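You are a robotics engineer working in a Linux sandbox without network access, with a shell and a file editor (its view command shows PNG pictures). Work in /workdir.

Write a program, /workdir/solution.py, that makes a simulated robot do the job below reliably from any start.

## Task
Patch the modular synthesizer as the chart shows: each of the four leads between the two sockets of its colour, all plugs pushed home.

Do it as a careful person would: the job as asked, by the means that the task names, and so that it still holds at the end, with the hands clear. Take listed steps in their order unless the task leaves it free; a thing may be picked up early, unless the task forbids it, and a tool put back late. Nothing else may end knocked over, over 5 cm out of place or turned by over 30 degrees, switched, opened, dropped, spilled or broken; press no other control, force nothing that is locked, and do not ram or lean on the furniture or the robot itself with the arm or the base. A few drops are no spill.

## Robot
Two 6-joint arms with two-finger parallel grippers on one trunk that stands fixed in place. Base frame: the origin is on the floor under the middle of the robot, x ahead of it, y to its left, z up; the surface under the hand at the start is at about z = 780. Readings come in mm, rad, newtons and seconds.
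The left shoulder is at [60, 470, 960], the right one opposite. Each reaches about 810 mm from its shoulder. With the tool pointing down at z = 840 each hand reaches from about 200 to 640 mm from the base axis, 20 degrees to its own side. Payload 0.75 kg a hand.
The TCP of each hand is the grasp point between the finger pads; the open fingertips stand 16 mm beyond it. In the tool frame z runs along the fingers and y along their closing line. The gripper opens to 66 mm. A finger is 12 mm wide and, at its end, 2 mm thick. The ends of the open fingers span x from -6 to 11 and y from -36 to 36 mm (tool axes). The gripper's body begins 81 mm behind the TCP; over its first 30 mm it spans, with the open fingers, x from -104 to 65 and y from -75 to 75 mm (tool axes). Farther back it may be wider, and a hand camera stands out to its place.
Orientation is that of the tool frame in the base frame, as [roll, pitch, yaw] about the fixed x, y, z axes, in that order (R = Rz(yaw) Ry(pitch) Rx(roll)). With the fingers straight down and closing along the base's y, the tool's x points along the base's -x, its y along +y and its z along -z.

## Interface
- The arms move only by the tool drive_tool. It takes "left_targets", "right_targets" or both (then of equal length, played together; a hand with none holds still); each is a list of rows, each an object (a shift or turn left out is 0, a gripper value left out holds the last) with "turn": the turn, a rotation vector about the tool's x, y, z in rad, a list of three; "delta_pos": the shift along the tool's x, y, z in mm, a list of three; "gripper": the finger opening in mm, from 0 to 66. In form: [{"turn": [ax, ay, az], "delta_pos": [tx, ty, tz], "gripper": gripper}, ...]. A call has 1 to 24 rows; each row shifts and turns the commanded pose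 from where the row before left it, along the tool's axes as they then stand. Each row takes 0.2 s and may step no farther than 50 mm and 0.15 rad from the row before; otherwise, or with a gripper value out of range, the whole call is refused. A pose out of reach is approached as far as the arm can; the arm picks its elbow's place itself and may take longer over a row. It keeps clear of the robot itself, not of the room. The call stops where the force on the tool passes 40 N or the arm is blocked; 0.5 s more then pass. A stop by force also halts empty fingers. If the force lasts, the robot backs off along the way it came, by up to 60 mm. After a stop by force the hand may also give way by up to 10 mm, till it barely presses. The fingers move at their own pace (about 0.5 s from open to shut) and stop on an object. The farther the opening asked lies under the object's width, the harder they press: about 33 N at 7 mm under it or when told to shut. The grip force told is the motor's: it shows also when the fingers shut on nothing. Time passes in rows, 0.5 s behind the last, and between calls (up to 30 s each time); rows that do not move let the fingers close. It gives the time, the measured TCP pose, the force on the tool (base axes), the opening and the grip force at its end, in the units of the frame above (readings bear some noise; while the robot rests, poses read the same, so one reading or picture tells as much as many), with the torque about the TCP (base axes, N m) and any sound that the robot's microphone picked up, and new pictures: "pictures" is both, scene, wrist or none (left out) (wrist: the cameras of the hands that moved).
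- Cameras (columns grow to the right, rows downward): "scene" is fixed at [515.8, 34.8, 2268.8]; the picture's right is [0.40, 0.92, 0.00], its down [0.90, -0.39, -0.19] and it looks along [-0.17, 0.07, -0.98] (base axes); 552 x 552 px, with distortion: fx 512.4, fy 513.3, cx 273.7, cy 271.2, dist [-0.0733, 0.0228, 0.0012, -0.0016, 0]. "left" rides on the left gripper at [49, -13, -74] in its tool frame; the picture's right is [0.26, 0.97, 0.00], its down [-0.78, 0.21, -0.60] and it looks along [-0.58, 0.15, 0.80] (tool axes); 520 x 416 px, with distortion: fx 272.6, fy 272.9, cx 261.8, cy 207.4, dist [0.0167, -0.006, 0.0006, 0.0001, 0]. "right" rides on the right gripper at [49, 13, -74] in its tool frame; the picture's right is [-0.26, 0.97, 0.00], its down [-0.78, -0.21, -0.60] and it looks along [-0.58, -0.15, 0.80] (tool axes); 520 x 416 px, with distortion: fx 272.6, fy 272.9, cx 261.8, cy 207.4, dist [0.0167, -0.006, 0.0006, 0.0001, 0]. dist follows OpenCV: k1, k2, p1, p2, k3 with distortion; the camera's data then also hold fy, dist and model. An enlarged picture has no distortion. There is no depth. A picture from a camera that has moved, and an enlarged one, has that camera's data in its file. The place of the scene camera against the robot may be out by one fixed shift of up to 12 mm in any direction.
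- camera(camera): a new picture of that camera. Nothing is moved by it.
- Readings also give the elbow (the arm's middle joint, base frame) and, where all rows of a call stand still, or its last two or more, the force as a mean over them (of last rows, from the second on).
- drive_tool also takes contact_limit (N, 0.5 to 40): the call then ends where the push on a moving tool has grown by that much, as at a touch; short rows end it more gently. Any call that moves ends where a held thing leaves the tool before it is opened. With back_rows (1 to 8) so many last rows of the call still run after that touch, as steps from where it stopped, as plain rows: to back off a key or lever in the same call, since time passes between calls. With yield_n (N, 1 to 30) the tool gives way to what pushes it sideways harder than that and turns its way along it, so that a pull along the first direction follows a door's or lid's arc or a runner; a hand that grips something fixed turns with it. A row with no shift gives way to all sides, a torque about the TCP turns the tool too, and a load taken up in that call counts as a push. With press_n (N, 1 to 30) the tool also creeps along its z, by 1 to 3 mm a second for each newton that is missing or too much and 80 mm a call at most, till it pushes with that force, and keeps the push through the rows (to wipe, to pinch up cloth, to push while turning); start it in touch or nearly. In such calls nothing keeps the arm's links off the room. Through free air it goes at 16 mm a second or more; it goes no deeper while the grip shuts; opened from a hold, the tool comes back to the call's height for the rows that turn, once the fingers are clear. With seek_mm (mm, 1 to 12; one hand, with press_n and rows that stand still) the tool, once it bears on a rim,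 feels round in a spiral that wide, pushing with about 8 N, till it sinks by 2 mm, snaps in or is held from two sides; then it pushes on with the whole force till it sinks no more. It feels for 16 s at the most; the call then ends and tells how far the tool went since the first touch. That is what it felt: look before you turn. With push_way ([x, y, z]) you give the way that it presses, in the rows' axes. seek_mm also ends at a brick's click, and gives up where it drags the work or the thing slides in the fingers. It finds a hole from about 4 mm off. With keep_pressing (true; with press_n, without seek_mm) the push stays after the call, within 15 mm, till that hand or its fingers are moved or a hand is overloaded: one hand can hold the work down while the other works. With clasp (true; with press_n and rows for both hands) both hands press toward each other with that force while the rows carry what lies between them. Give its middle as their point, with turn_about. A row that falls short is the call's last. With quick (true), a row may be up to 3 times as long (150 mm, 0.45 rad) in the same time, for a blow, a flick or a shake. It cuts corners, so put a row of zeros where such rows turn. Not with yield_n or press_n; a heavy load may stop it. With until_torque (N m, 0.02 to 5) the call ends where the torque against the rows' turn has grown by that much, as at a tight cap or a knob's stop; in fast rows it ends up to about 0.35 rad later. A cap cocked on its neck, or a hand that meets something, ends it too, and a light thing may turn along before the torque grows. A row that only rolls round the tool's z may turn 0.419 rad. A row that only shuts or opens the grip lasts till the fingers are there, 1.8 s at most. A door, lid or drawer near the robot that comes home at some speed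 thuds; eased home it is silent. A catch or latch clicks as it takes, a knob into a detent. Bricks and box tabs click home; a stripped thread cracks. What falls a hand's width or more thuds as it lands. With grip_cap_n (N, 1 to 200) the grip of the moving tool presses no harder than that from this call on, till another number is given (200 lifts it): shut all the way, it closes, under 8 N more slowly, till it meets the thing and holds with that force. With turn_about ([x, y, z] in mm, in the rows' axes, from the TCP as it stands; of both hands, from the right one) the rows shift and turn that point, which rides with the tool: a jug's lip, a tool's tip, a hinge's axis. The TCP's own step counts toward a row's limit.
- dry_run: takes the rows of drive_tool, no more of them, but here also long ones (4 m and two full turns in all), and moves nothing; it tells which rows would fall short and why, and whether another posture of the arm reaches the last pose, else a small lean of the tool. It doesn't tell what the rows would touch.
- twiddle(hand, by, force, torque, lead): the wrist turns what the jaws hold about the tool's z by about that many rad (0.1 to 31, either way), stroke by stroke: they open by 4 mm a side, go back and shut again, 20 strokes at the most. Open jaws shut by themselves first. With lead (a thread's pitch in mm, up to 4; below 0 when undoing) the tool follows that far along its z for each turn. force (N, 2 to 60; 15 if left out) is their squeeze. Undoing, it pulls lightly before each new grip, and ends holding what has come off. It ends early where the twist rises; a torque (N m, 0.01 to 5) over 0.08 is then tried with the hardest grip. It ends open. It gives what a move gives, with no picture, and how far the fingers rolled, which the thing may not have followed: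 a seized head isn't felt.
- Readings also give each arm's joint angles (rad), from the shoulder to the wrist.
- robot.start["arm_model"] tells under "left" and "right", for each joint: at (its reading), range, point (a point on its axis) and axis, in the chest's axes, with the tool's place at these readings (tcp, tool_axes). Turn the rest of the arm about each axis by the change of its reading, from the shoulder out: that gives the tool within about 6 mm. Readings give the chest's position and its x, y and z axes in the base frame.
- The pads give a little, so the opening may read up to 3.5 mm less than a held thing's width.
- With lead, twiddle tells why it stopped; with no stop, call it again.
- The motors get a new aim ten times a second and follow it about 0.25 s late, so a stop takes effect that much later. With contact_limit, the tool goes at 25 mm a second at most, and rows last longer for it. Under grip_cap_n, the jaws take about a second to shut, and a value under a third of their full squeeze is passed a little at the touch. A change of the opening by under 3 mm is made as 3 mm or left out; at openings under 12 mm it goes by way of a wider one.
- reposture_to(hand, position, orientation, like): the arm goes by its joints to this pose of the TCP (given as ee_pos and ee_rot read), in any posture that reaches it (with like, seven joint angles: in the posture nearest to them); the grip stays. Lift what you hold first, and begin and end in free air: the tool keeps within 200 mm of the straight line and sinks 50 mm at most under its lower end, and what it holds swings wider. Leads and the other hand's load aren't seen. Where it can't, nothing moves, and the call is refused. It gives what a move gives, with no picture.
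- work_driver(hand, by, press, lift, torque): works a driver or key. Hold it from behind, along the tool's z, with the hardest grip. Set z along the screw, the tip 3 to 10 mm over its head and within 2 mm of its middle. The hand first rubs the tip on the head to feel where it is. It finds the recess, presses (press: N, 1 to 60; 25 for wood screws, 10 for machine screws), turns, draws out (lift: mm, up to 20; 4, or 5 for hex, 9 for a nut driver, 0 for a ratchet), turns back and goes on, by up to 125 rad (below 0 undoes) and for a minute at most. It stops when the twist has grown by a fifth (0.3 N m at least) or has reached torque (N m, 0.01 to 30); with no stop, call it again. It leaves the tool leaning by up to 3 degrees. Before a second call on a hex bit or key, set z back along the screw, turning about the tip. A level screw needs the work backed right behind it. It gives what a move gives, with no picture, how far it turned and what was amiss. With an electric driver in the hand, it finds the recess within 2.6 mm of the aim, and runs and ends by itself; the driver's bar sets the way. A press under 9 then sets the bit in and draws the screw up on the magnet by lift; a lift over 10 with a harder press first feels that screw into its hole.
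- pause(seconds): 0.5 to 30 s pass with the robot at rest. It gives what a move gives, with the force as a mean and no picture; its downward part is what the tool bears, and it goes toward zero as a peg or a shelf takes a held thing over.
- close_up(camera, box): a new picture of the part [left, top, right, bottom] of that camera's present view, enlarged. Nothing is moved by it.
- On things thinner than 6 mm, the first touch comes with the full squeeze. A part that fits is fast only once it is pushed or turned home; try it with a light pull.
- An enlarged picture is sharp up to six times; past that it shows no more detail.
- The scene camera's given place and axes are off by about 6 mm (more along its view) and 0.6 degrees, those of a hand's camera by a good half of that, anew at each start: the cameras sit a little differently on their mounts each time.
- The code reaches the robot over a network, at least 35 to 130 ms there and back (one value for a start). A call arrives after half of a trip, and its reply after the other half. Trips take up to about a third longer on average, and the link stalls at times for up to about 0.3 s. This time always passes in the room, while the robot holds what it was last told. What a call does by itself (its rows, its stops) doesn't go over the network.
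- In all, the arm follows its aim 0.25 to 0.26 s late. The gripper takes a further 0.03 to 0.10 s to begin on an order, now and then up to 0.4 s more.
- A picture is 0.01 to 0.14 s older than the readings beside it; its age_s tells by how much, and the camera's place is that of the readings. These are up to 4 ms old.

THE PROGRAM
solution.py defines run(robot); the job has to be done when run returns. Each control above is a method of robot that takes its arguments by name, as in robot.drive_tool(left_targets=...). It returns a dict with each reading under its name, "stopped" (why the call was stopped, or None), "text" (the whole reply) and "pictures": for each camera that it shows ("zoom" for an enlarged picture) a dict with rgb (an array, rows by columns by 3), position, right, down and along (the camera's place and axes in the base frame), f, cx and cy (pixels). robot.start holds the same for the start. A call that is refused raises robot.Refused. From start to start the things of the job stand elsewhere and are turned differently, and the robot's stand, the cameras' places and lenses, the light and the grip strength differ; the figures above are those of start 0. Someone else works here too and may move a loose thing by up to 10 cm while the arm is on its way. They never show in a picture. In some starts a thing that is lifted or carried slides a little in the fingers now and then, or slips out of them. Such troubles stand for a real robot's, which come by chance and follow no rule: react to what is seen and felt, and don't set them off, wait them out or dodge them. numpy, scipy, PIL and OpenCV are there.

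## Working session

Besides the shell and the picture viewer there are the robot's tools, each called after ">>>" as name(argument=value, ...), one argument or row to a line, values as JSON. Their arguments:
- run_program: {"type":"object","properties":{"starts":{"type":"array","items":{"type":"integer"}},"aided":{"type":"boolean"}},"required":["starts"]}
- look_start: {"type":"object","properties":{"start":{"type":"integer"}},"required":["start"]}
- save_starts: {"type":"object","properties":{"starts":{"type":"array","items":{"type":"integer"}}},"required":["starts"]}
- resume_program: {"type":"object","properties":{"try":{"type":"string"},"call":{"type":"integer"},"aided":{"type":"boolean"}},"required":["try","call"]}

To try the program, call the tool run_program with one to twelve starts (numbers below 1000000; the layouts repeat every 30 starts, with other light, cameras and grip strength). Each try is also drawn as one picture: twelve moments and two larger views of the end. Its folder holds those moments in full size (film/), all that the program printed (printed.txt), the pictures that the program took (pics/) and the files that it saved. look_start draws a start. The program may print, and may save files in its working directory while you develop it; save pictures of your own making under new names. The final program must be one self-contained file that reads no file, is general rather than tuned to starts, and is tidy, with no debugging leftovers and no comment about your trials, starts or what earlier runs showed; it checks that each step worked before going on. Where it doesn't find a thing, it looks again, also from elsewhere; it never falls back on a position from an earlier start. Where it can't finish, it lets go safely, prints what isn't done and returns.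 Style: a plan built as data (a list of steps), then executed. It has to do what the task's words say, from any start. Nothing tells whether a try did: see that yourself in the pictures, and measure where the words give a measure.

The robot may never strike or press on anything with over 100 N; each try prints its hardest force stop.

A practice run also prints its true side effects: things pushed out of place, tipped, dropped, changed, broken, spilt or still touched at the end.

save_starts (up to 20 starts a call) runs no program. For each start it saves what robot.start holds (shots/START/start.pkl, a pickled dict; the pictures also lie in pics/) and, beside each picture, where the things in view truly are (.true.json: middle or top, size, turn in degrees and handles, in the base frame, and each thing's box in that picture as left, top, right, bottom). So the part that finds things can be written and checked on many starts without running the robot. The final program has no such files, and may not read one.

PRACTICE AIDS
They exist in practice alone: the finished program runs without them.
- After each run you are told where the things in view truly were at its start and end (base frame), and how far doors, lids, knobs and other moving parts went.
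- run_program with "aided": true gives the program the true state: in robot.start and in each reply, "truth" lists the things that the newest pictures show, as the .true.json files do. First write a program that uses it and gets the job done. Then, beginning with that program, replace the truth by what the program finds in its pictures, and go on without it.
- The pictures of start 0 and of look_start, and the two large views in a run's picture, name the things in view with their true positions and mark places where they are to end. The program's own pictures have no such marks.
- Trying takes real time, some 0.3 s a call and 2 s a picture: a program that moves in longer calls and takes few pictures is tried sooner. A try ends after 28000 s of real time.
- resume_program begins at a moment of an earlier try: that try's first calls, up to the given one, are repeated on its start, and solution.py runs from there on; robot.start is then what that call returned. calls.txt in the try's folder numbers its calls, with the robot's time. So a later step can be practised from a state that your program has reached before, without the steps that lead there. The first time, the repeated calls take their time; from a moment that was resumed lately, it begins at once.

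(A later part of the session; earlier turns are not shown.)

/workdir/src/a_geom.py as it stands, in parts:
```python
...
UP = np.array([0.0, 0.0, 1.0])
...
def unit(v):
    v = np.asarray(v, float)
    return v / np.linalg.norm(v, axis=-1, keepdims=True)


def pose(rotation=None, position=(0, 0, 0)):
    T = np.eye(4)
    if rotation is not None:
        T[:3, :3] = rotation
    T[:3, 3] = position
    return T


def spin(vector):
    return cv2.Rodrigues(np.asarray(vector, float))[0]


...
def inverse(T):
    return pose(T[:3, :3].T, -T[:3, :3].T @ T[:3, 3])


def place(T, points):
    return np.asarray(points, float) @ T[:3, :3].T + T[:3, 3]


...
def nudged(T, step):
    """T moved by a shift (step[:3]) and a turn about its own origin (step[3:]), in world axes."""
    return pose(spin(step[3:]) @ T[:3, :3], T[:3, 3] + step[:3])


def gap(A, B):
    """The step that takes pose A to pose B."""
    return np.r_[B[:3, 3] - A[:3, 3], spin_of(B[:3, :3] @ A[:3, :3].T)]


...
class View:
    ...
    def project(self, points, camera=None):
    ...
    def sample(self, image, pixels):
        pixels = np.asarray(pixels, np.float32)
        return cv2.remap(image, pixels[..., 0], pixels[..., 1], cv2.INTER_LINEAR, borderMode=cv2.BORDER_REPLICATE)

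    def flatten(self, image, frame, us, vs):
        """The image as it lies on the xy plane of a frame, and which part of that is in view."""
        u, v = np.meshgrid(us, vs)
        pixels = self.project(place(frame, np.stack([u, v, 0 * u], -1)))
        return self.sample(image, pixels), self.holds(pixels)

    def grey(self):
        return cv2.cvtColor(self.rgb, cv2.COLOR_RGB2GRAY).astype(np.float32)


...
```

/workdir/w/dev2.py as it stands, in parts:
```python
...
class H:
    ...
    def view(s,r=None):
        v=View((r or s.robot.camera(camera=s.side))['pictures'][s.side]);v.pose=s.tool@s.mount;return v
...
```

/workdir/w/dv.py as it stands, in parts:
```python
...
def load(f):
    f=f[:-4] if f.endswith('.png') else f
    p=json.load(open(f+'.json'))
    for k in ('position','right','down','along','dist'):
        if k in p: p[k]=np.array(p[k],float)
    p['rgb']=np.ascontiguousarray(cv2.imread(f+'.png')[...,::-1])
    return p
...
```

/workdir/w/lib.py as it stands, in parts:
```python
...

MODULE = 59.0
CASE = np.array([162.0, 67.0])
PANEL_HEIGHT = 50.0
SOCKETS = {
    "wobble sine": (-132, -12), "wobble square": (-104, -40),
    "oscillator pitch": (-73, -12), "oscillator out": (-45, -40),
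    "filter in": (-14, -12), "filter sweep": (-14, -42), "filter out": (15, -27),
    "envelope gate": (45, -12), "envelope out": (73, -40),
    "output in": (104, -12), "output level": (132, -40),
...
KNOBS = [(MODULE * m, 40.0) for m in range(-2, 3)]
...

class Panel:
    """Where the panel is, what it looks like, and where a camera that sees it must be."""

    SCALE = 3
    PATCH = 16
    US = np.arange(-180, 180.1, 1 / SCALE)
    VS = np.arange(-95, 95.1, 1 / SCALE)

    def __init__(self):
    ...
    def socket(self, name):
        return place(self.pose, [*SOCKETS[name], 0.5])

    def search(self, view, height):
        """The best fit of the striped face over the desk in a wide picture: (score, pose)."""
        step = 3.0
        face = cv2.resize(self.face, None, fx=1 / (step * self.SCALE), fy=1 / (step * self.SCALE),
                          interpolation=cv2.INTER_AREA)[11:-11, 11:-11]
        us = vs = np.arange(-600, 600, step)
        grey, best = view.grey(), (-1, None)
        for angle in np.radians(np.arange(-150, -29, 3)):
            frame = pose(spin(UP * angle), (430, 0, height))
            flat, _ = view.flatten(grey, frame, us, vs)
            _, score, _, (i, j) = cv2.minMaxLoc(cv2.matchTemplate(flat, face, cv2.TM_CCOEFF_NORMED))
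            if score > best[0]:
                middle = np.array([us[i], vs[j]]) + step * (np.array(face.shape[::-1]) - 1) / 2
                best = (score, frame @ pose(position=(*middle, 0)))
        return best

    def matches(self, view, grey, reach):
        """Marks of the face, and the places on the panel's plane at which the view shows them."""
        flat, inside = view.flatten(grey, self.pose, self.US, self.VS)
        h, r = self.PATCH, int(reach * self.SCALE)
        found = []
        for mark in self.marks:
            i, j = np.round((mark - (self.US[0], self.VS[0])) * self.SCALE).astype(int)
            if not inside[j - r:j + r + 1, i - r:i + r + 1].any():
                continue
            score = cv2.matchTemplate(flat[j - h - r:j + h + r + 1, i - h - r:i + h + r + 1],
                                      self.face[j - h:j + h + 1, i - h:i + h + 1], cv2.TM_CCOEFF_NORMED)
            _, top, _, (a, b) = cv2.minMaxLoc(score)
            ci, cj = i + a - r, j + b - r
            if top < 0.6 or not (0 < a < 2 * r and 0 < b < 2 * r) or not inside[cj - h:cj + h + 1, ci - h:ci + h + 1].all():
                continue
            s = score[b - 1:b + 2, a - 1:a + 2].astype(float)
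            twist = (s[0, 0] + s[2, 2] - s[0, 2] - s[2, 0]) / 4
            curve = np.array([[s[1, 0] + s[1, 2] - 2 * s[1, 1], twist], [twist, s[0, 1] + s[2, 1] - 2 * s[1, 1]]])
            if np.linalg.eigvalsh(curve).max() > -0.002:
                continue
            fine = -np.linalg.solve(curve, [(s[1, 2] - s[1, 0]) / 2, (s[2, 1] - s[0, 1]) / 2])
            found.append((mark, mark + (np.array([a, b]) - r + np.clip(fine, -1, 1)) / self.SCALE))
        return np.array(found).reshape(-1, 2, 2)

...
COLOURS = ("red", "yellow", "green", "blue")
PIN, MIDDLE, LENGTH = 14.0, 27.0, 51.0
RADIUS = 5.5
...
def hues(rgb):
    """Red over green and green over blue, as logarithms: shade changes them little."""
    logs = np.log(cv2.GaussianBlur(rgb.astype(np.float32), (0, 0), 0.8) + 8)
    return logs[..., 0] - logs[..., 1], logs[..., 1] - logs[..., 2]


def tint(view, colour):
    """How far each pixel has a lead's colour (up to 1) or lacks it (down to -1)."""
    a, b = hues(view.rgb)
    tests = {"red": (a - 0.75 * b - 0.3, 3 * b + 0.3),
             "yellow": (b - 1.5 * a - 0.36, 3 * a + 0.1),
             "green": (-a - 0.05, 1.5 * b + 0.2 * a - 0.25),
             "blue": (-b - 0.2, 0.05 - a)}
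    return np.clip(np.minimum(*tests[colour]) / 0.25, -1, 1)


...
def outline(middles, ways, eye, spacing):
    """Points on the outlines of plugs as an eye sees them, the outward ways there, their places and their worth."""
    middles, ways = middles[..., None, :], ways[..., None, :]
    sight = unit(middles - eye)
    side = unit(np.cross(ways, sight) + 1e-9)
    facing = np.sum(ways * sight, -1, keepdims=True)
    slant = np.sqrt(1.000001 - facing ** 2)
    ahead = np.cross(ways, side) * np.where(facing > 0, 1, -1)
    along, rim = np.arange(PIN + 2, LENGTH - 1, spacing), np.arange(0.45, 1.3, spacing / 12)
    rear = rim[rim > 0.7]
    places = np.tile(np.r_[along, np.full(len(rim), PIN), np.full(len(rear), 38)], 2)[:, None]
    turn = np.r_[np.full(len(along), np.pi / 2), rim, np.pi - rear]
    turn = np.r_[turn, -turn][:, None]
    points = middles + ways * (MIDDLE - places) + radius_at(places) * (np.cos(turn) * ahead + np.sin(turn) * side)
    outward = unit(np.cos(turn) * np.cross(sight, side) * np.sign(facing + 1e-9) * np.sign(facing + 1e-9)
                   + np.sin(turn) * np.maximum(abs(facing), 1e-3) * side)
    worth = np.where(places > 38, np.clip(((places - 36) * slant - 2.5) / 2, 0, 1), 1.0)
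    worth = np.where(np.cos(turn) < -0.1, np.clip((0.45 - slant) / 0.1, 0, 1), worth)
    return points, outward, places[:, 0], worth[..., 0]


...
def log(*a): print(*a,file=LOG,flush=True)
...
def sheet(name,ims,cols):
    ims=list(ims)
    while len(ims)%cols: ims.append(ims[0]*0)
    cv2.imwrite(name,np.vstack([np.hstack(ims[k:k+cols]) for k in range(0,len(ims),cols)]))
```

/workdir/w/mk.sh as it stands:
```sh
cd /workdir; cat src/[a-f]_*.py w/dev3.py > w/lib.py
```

View /workdir/w/a.png

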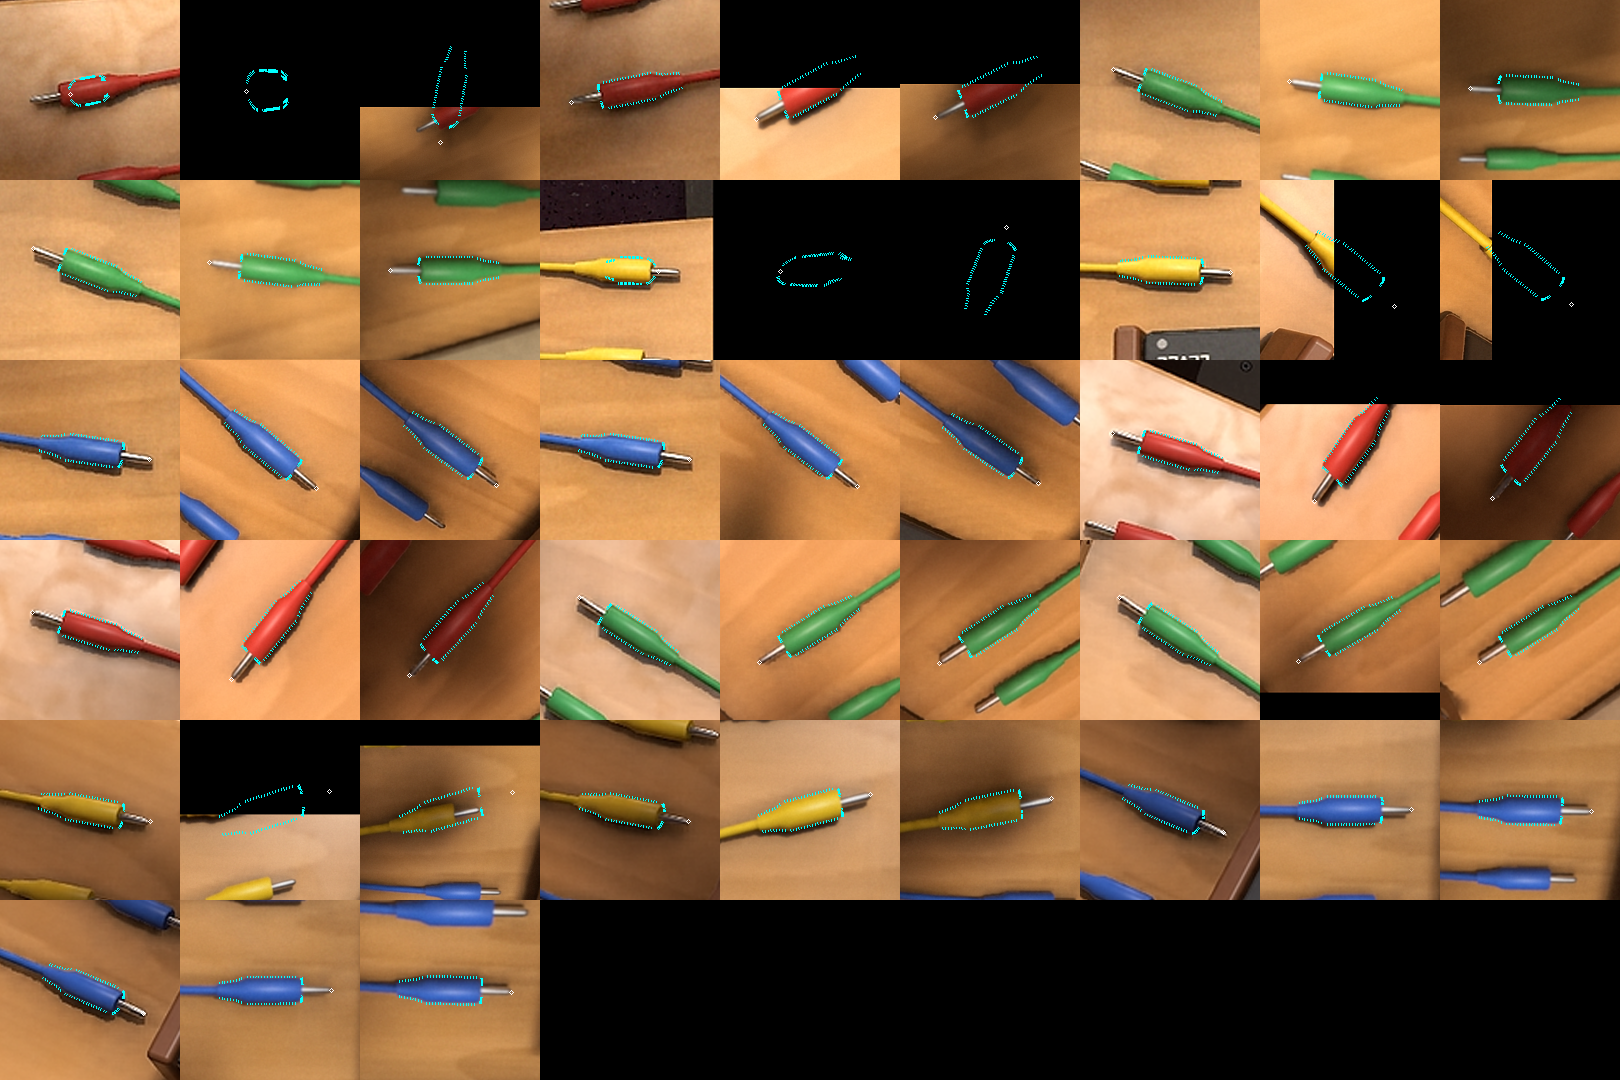

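```bash
cd /workdir; python - <<'EOF'
s=open('/workdir/src/d_plug.py').read()
s=s.replace('''    outward = unit(np.cos(turn) * np.cross(sight, side) * np.sign(facing + 1e-9) * np.sign(facing + 1e-9)
                   + np.sin(turn) * np.maximum(abs(facing), 1e-3) * side)
''','''    outward = unit(np.cos(turn) * np.cross(sight, side) + np.sin(turn) * np.maximum(abs(facing), 1e-3) * side)
''')
s=s.replace('''    tests = {"red": (a - 0.75 * b - 0.3, 3 * b + 0.3),''','''    tests = {"red": (a - 0.75 * b - 0.3, 5 * b + 0.25),''')
open('/workdir/src/d_plug.py','w').write(s)
s=open('/workdir/src/b_panel.py').read()
a=s.index('    def search(self, view, height):');b=s.index('    def matches(')
s=s[:a]+'''    def search(self, view):
        """The best fit of the striped face over the desk in a wide picture: (score, pose)."""
        face = cv2.resize(self.face, None, fx=1 / (3 * self.SCALE), fy=1 / (3 * self.SCALE),
                          interpolation=cv2.INTER_AREA)[11:-11, 11:-11]
        return view.search(view.grey(), face, 3, facing_robot(DESK + PANEL_HEIGHT), 600)

'''+s[b:]
s=s.replace('''class Panel:''','''def facing_robot(height):
    """Level frames over the middle of the desk, for all the ways in which a thing may face the robot."""
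    return [pose(spin(UP * angle), (430, 0, height)) for angle in np.radians(np.arange(-150, -29, 3))]


class Panel:''')
s=s.replace('MODULE = 59.0','DESK = 780.0\nMODULE = 59.0')
open('/workdir/src/b_panel.py','w').write(s)
s=open('/workdir/src/a_geom.py').read()
s=s.replace('''    def grey(self):''','''    def search(self, image, face, step, frames, reach):
        """Where a flat face, drawn with pixels of a given size, fits best on the planes of the frames: (score, pose)."""
        us, best = np.arange(-reach, reach, step), (-1, None)
        for frame in frames:
            flat, _ = self.flatten(image, frame, us, us)
            _, score, _, (i, j) = cv2.minMaxLoc(cv2.matchTemplate(flat, face, cv2.TM_CCOEFF_NORMED))
            if score > best[0]:
                middle = np.array([us[i], us[j]]) + step * (np.array(face.shape[::-1]) - 1) / 2
                best = (score, frame @ pose(position=(*middle, 0)))
        return best

    def grey(self):''')
open('/workdir/src/a_geom.py','w').write(s)
EOF
cat > src/e_room.py <<'EOF'


# ---------------------------------------------------------------- the chart and the other things on the desk

class Chart:
    """The card that leans on the desk. It shows the panel's sockets, coloured where a lead goes."""

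    HALF = np.array([160.0, 102.0])
    LEAN = pose(spin([np.radians(32), 0, 0]))
    HEIGHT = 55.0

    def __init__(self):
        self.pose = None

    @staticmethod
    def dot(socket):
        u, v = SOCKETS[socket]
        return np.array([1.03 * u - 0.5, 1.27 * v - 15, 0])

    def face(self, step, squeeze=1.0):
        u, v = np.meshgrid(np.arange(-170, 170.1, step), np.arange(-112, 112.1, step / squeeze))
        face = np.where((abs(u) < self.HALF[0]) & (abs(v) < self.HALF[1]), 5.3, 4.0)
        face[(abs(abs(abs(u) - 61) - 61) < 29.5) & (v > -95) & (v < 66)] = 5.0
        return cv2.GaussianBlur(face.astype(np.float32), (0, 0), 0.7)

    def search(self, view, near=False):
        """Finds the card anywhere on the desk, or near where it was; returns how well it fits."""
        image = np.log(view.rgb[..., 2].astype(np.float32) + 30)
        if near:
            level = self.pose @ inverse(self.LEAN)
        else:
            _, level = view.search(image, self.face(4, self.LEAN[1, 1]), 4, facing_robot(DESK + self.HEIGHT), 1000)
        for step, turn in ((3, 0.05), (1.5, 0.012)):
            frames = [nudged(level, (0, 0, 0, 0, 0, turn * k)) @ self.LEAN for k in range(-3, 4)]
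            score, found = view.search(image, self.face(step), step, frames, 210)
            eye, middle = view.pose[:3, 3], found[:3, 3]
            self.pose = pose(found[:3, :3], eye + (middle - eye) * (DESK + self.HEIGHT - eye[2]) / (middle[2] - eye[2]))
            level = self.pose @ inverse(self.LEAN)
        return score

    def read(self, view):
        """The two sockets of each colour, or None if the view does not show them."""
        patch = np.array([(u, v, 0) for u in range(-4, 5) for v in range(-4, 5)])
        pixels = view.project(place(self.pose, [self.dot(socket) + patch for socket in SOCKETS]))
        pairs = {}
        for colour in COLOURS:
            share = (view.sample(tint(view, colour), pixels) > 0).mean(1)
            pairs[colour] = [socket for socket, part in zip(SOCKETS, share) if part > 0.55]
        return pairs if all(len(pair) == 2 for pair in pairs.values()) else None


def from_box(points, low, high):
    """How far points are outside a box (below 0: inside)."""
    out = np.maximum(np.asarray(low) - points, points - high)
    return np.linalg.norm(np.maximum(out, 0), axis=-1) + np.minimum(out.max(-1), 0)


def from_post(points, foot, radius, height):
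    across = np.linalg.norm(points[..., :2] - foot[:2], axis=-1)
    return from_box(np.stack([across, points[..., 2] - foot[2]], -1), (-radius, -99), (radius, height))


class Room:
    """What a hand has to keep clear of."""

    STEP = 4.0
    XS, YS = np.arange(100, 900, STEP), np.arange(-900, 900, STEP)
    # Other gear on the desk is taken to be this high.
    GEAR_HEIGHT = 70.0
    ROBOT_BASE = (-300, -700, 0), (200, 700, 833)

    def __init__(self, panel, chart):
        self.panel, self.chart = panel, chart
        self.from_gear = None

    def survey(self, view):
        """Maps all that covers the desk's wood, but for the synthesizer, the chart and the leads."""
        a, b = hues(view.rgb)
        glare = view.rgb[..., 0] > 235
        wood = ((a > 0.2) | glare & (a > 0.1)) & (b - a > -0.06) & (b - 1.5 * a < 0.3)
        x, y = np.meshgrid(self.XS, self.YS)
        gear = np.ones(x.shape, bool)
        for height in (35, 0):
            points = np.stack([x, y, np.full(x.shape, DESK + height)], -1)
            bare = view.sample(wood.astype(np.float32), view.project(points)) > 0.5
            sight = unit(view.pose[:3, 3] - points)
            known = np.min([self.from_known(points + sight * length) for length in range(0, 121, 15)], axis=0) < 12
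            gear &= ~bare & ~known
        kernel = cv2.getStructuringElement(cv2.MORPH_ELLIPSE, (5, 5))
        _, labels, stats, _ = cv2.connectedComponentsWithStats(cv2.morphologyEx(bare.astype(np.uint8), cv2.MORPH_OPEN, kernel))
        desk = np.isin(labels, 1 + np.flatnonzero(stats[1:, cv2.CC_STAT_AREA] > 600))
        top = cv2.fillConvexPoly(np.zeros(x.shape, np.uint8), cv2.convexHull(cv2.findNonZero(desk.astype(np.uint8))), 1)
        gear = cv2.morphologyEx(gear.astype(np.uint8) * cv2.erode(top, kernel, iterations=2), cv2.MORPH_OPEN, kernel)
        gear = cv2.morphologyEx(gear, cv2.MORPH_CLOSE, kernel, iterations=3)
        self.from_gear = self.STEP * (cv2.distanceTransform(1 - gear, cv2.DIST_L2, 5) - cv2.distanceTransform(gear, cv2.DIST_L2, 5))

    def from_known(self, points):
        on_panel = place(inverse(self.panel.pose), points)
        on_chart = place(inverse(self.chart.pose), points)
        footprint = place(self.chart.LEAN, on_chart)
        half = self.chart.HALF * (1, self.chart.LEAN[1, 1])
        chart = np.maximum(on_chart[..., 2], from_box(footprint, (*-half, -99), (*half, self.chart.HEIGHT)))
        return np.minimum(from_box(on_panel, (*-CASE, -99), (*CASE, 0)), chart)

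    def clearance(self, points, filled=()):
        """How far points are from all things but the desk; plugs stand in the sockets named."""
        cells = np.round((points[..., :2] - (self.XS[0], self.YS[0])) / self.STEP).astype(int)
        across = self.from_gear[cells[..., 1].clip(0, len(self.YS) - 1), cells[..., 0].clip(0, len(self.XS) - 1)]
        above = points[..., 2] - DESK - self.GEAR_HEIGHT
        gear = np.hypot(np.maximum(across, 0), np.maximum(above, 0)) + np.minimum(np.maximum(across, above), 0)
        posts = [from_post(points, place(self.panel.pose, (*knob, 0)), 10, 17) for knob in KNOBS]
        posts += [from_post(points, self.panel.socket(socket), RADIUS, LENGTH) for socket in filled]
        return np.min([self.from_known(points), gear, from_box(points, *self.ROBOT_BASE) - 10, *posts], axis=0)
EOF
sh w/mk.sh
cat > w/t6.py <<'EOF'
import sys;sys.path.insert(0,'/workdir/w')
from lib import *
import glob,time
ims=[]
for f in sorted(glob.glob('/workdir/runs/02[34]_*/survey.pkl')):
    S=pickle.load(open(f,'rb'));P=S['P'];w=S['wide'];C=Chart();t=time.time()
    s=C.search(w);p0=C.pose;s2=C.search(S['chart'][0],True);r=C.read(S['chart'][0])
    R=Room(P,C);R.survey(w)
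    print(f.split('/')[-2],'%.2f %.2f'%(s,s2),C.pose[:3,3],gap(p0,C.pose)[:2],r and [v for k,v in r.items()],'%.1f'%(time.time()-t))
    xs=np.arange(800,150,-2.);ys=np.arange(750,-750,-2.)
    y,x=np.meshgrid(ys,xs);pts=np.stack([x,y,x*0+782],-1)
    im=np.ascontiguousarray(w.sample(w.rgb,w.project(pts))[...,::-1])
    for z,col in ((790,(255,255,0)),(870,(255,0,255))):
        pts[...,2]=z;m=(R.clearance(pts)<0).astype(np.uint8)
        cv2.drawContours(im,cv2.findContours(m,cv2.RETR_LIST,cv2.CHAIN_APPROX_NONE)[0],-1,col,1)
    ims.append(im)
sheet('/workdir/w/a.png',ims,2)
EOF
cd /tmp; python /workdir/w/t6.py
```

```text
023_start0 0.77 0.64 [344.97 597.81 835.  ] [1.76 0.37] [['oscillator out', 'filter in'], ['filter out', 'output in'], ['wobble sine', 'filter sweep'], ['envelope out', 'output level']] 1.7
023_start5 0.81 0.71 [484.76 468.02 835.  ] [ 0.65 -1.21] [['oscillator out', 'filter in'], ['filter out', 'output in'], ['wobble sine', 'filter sweep'], ['envelope out', 'output level']] 1.5
024_start14 0.77 0.70 [358.41 615.2  835.  ] [0.31 1.71] [['oscillator out', 'filter in'], ['filter out', 'output in'], ['wobble sine', 'filter sweep'], ['envelope out', 'output level']] 1.3
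024_start17 0.73 0.66 [522.24 529.27 835.  ] [0.7  1.56] [['oscillator out', 'filter in'], ['filter out', 'output in'], ['wobble sine', 'filter sweep'], ['envelope out', 'output level']] 1.2
024_start2 0.85 0.83 [370.23 448.96 835.  ] [ 0.59 -1.36] [['oscillator out', 'filter in'], ['filter out', 'output in'], ['wobble sine', 'filter sweep'], ['envelope out', 'output level']] 1.5
024_start4 0.83 0.76 [333.03 649.34 835.  ] [-0.76  1.27] [['oscillator out', 'filter in'], ['filter out', 'output in'], ['wobble sine', 'filter sweep'], ['envelope out', 'output level']] 1.5
024_start7 0.68 0.59 [336.39 440.15 835.  ] [-0.5  1.4] [['oscillator out', 'filter in'], ['filter out', 'output in'], ['wobble sine', 'filter sweep'], ['envelope out', 'output level']] 1.3
024_start9 0.77 0.70 [341.85 557.43 835.  ] [1.64 0.44] [['oscillator out', 'filter in'], ['filter out', 'output in'], ['wobble sine', 'filter sweep'], ['envelope out', 'output level']] 1.4
```

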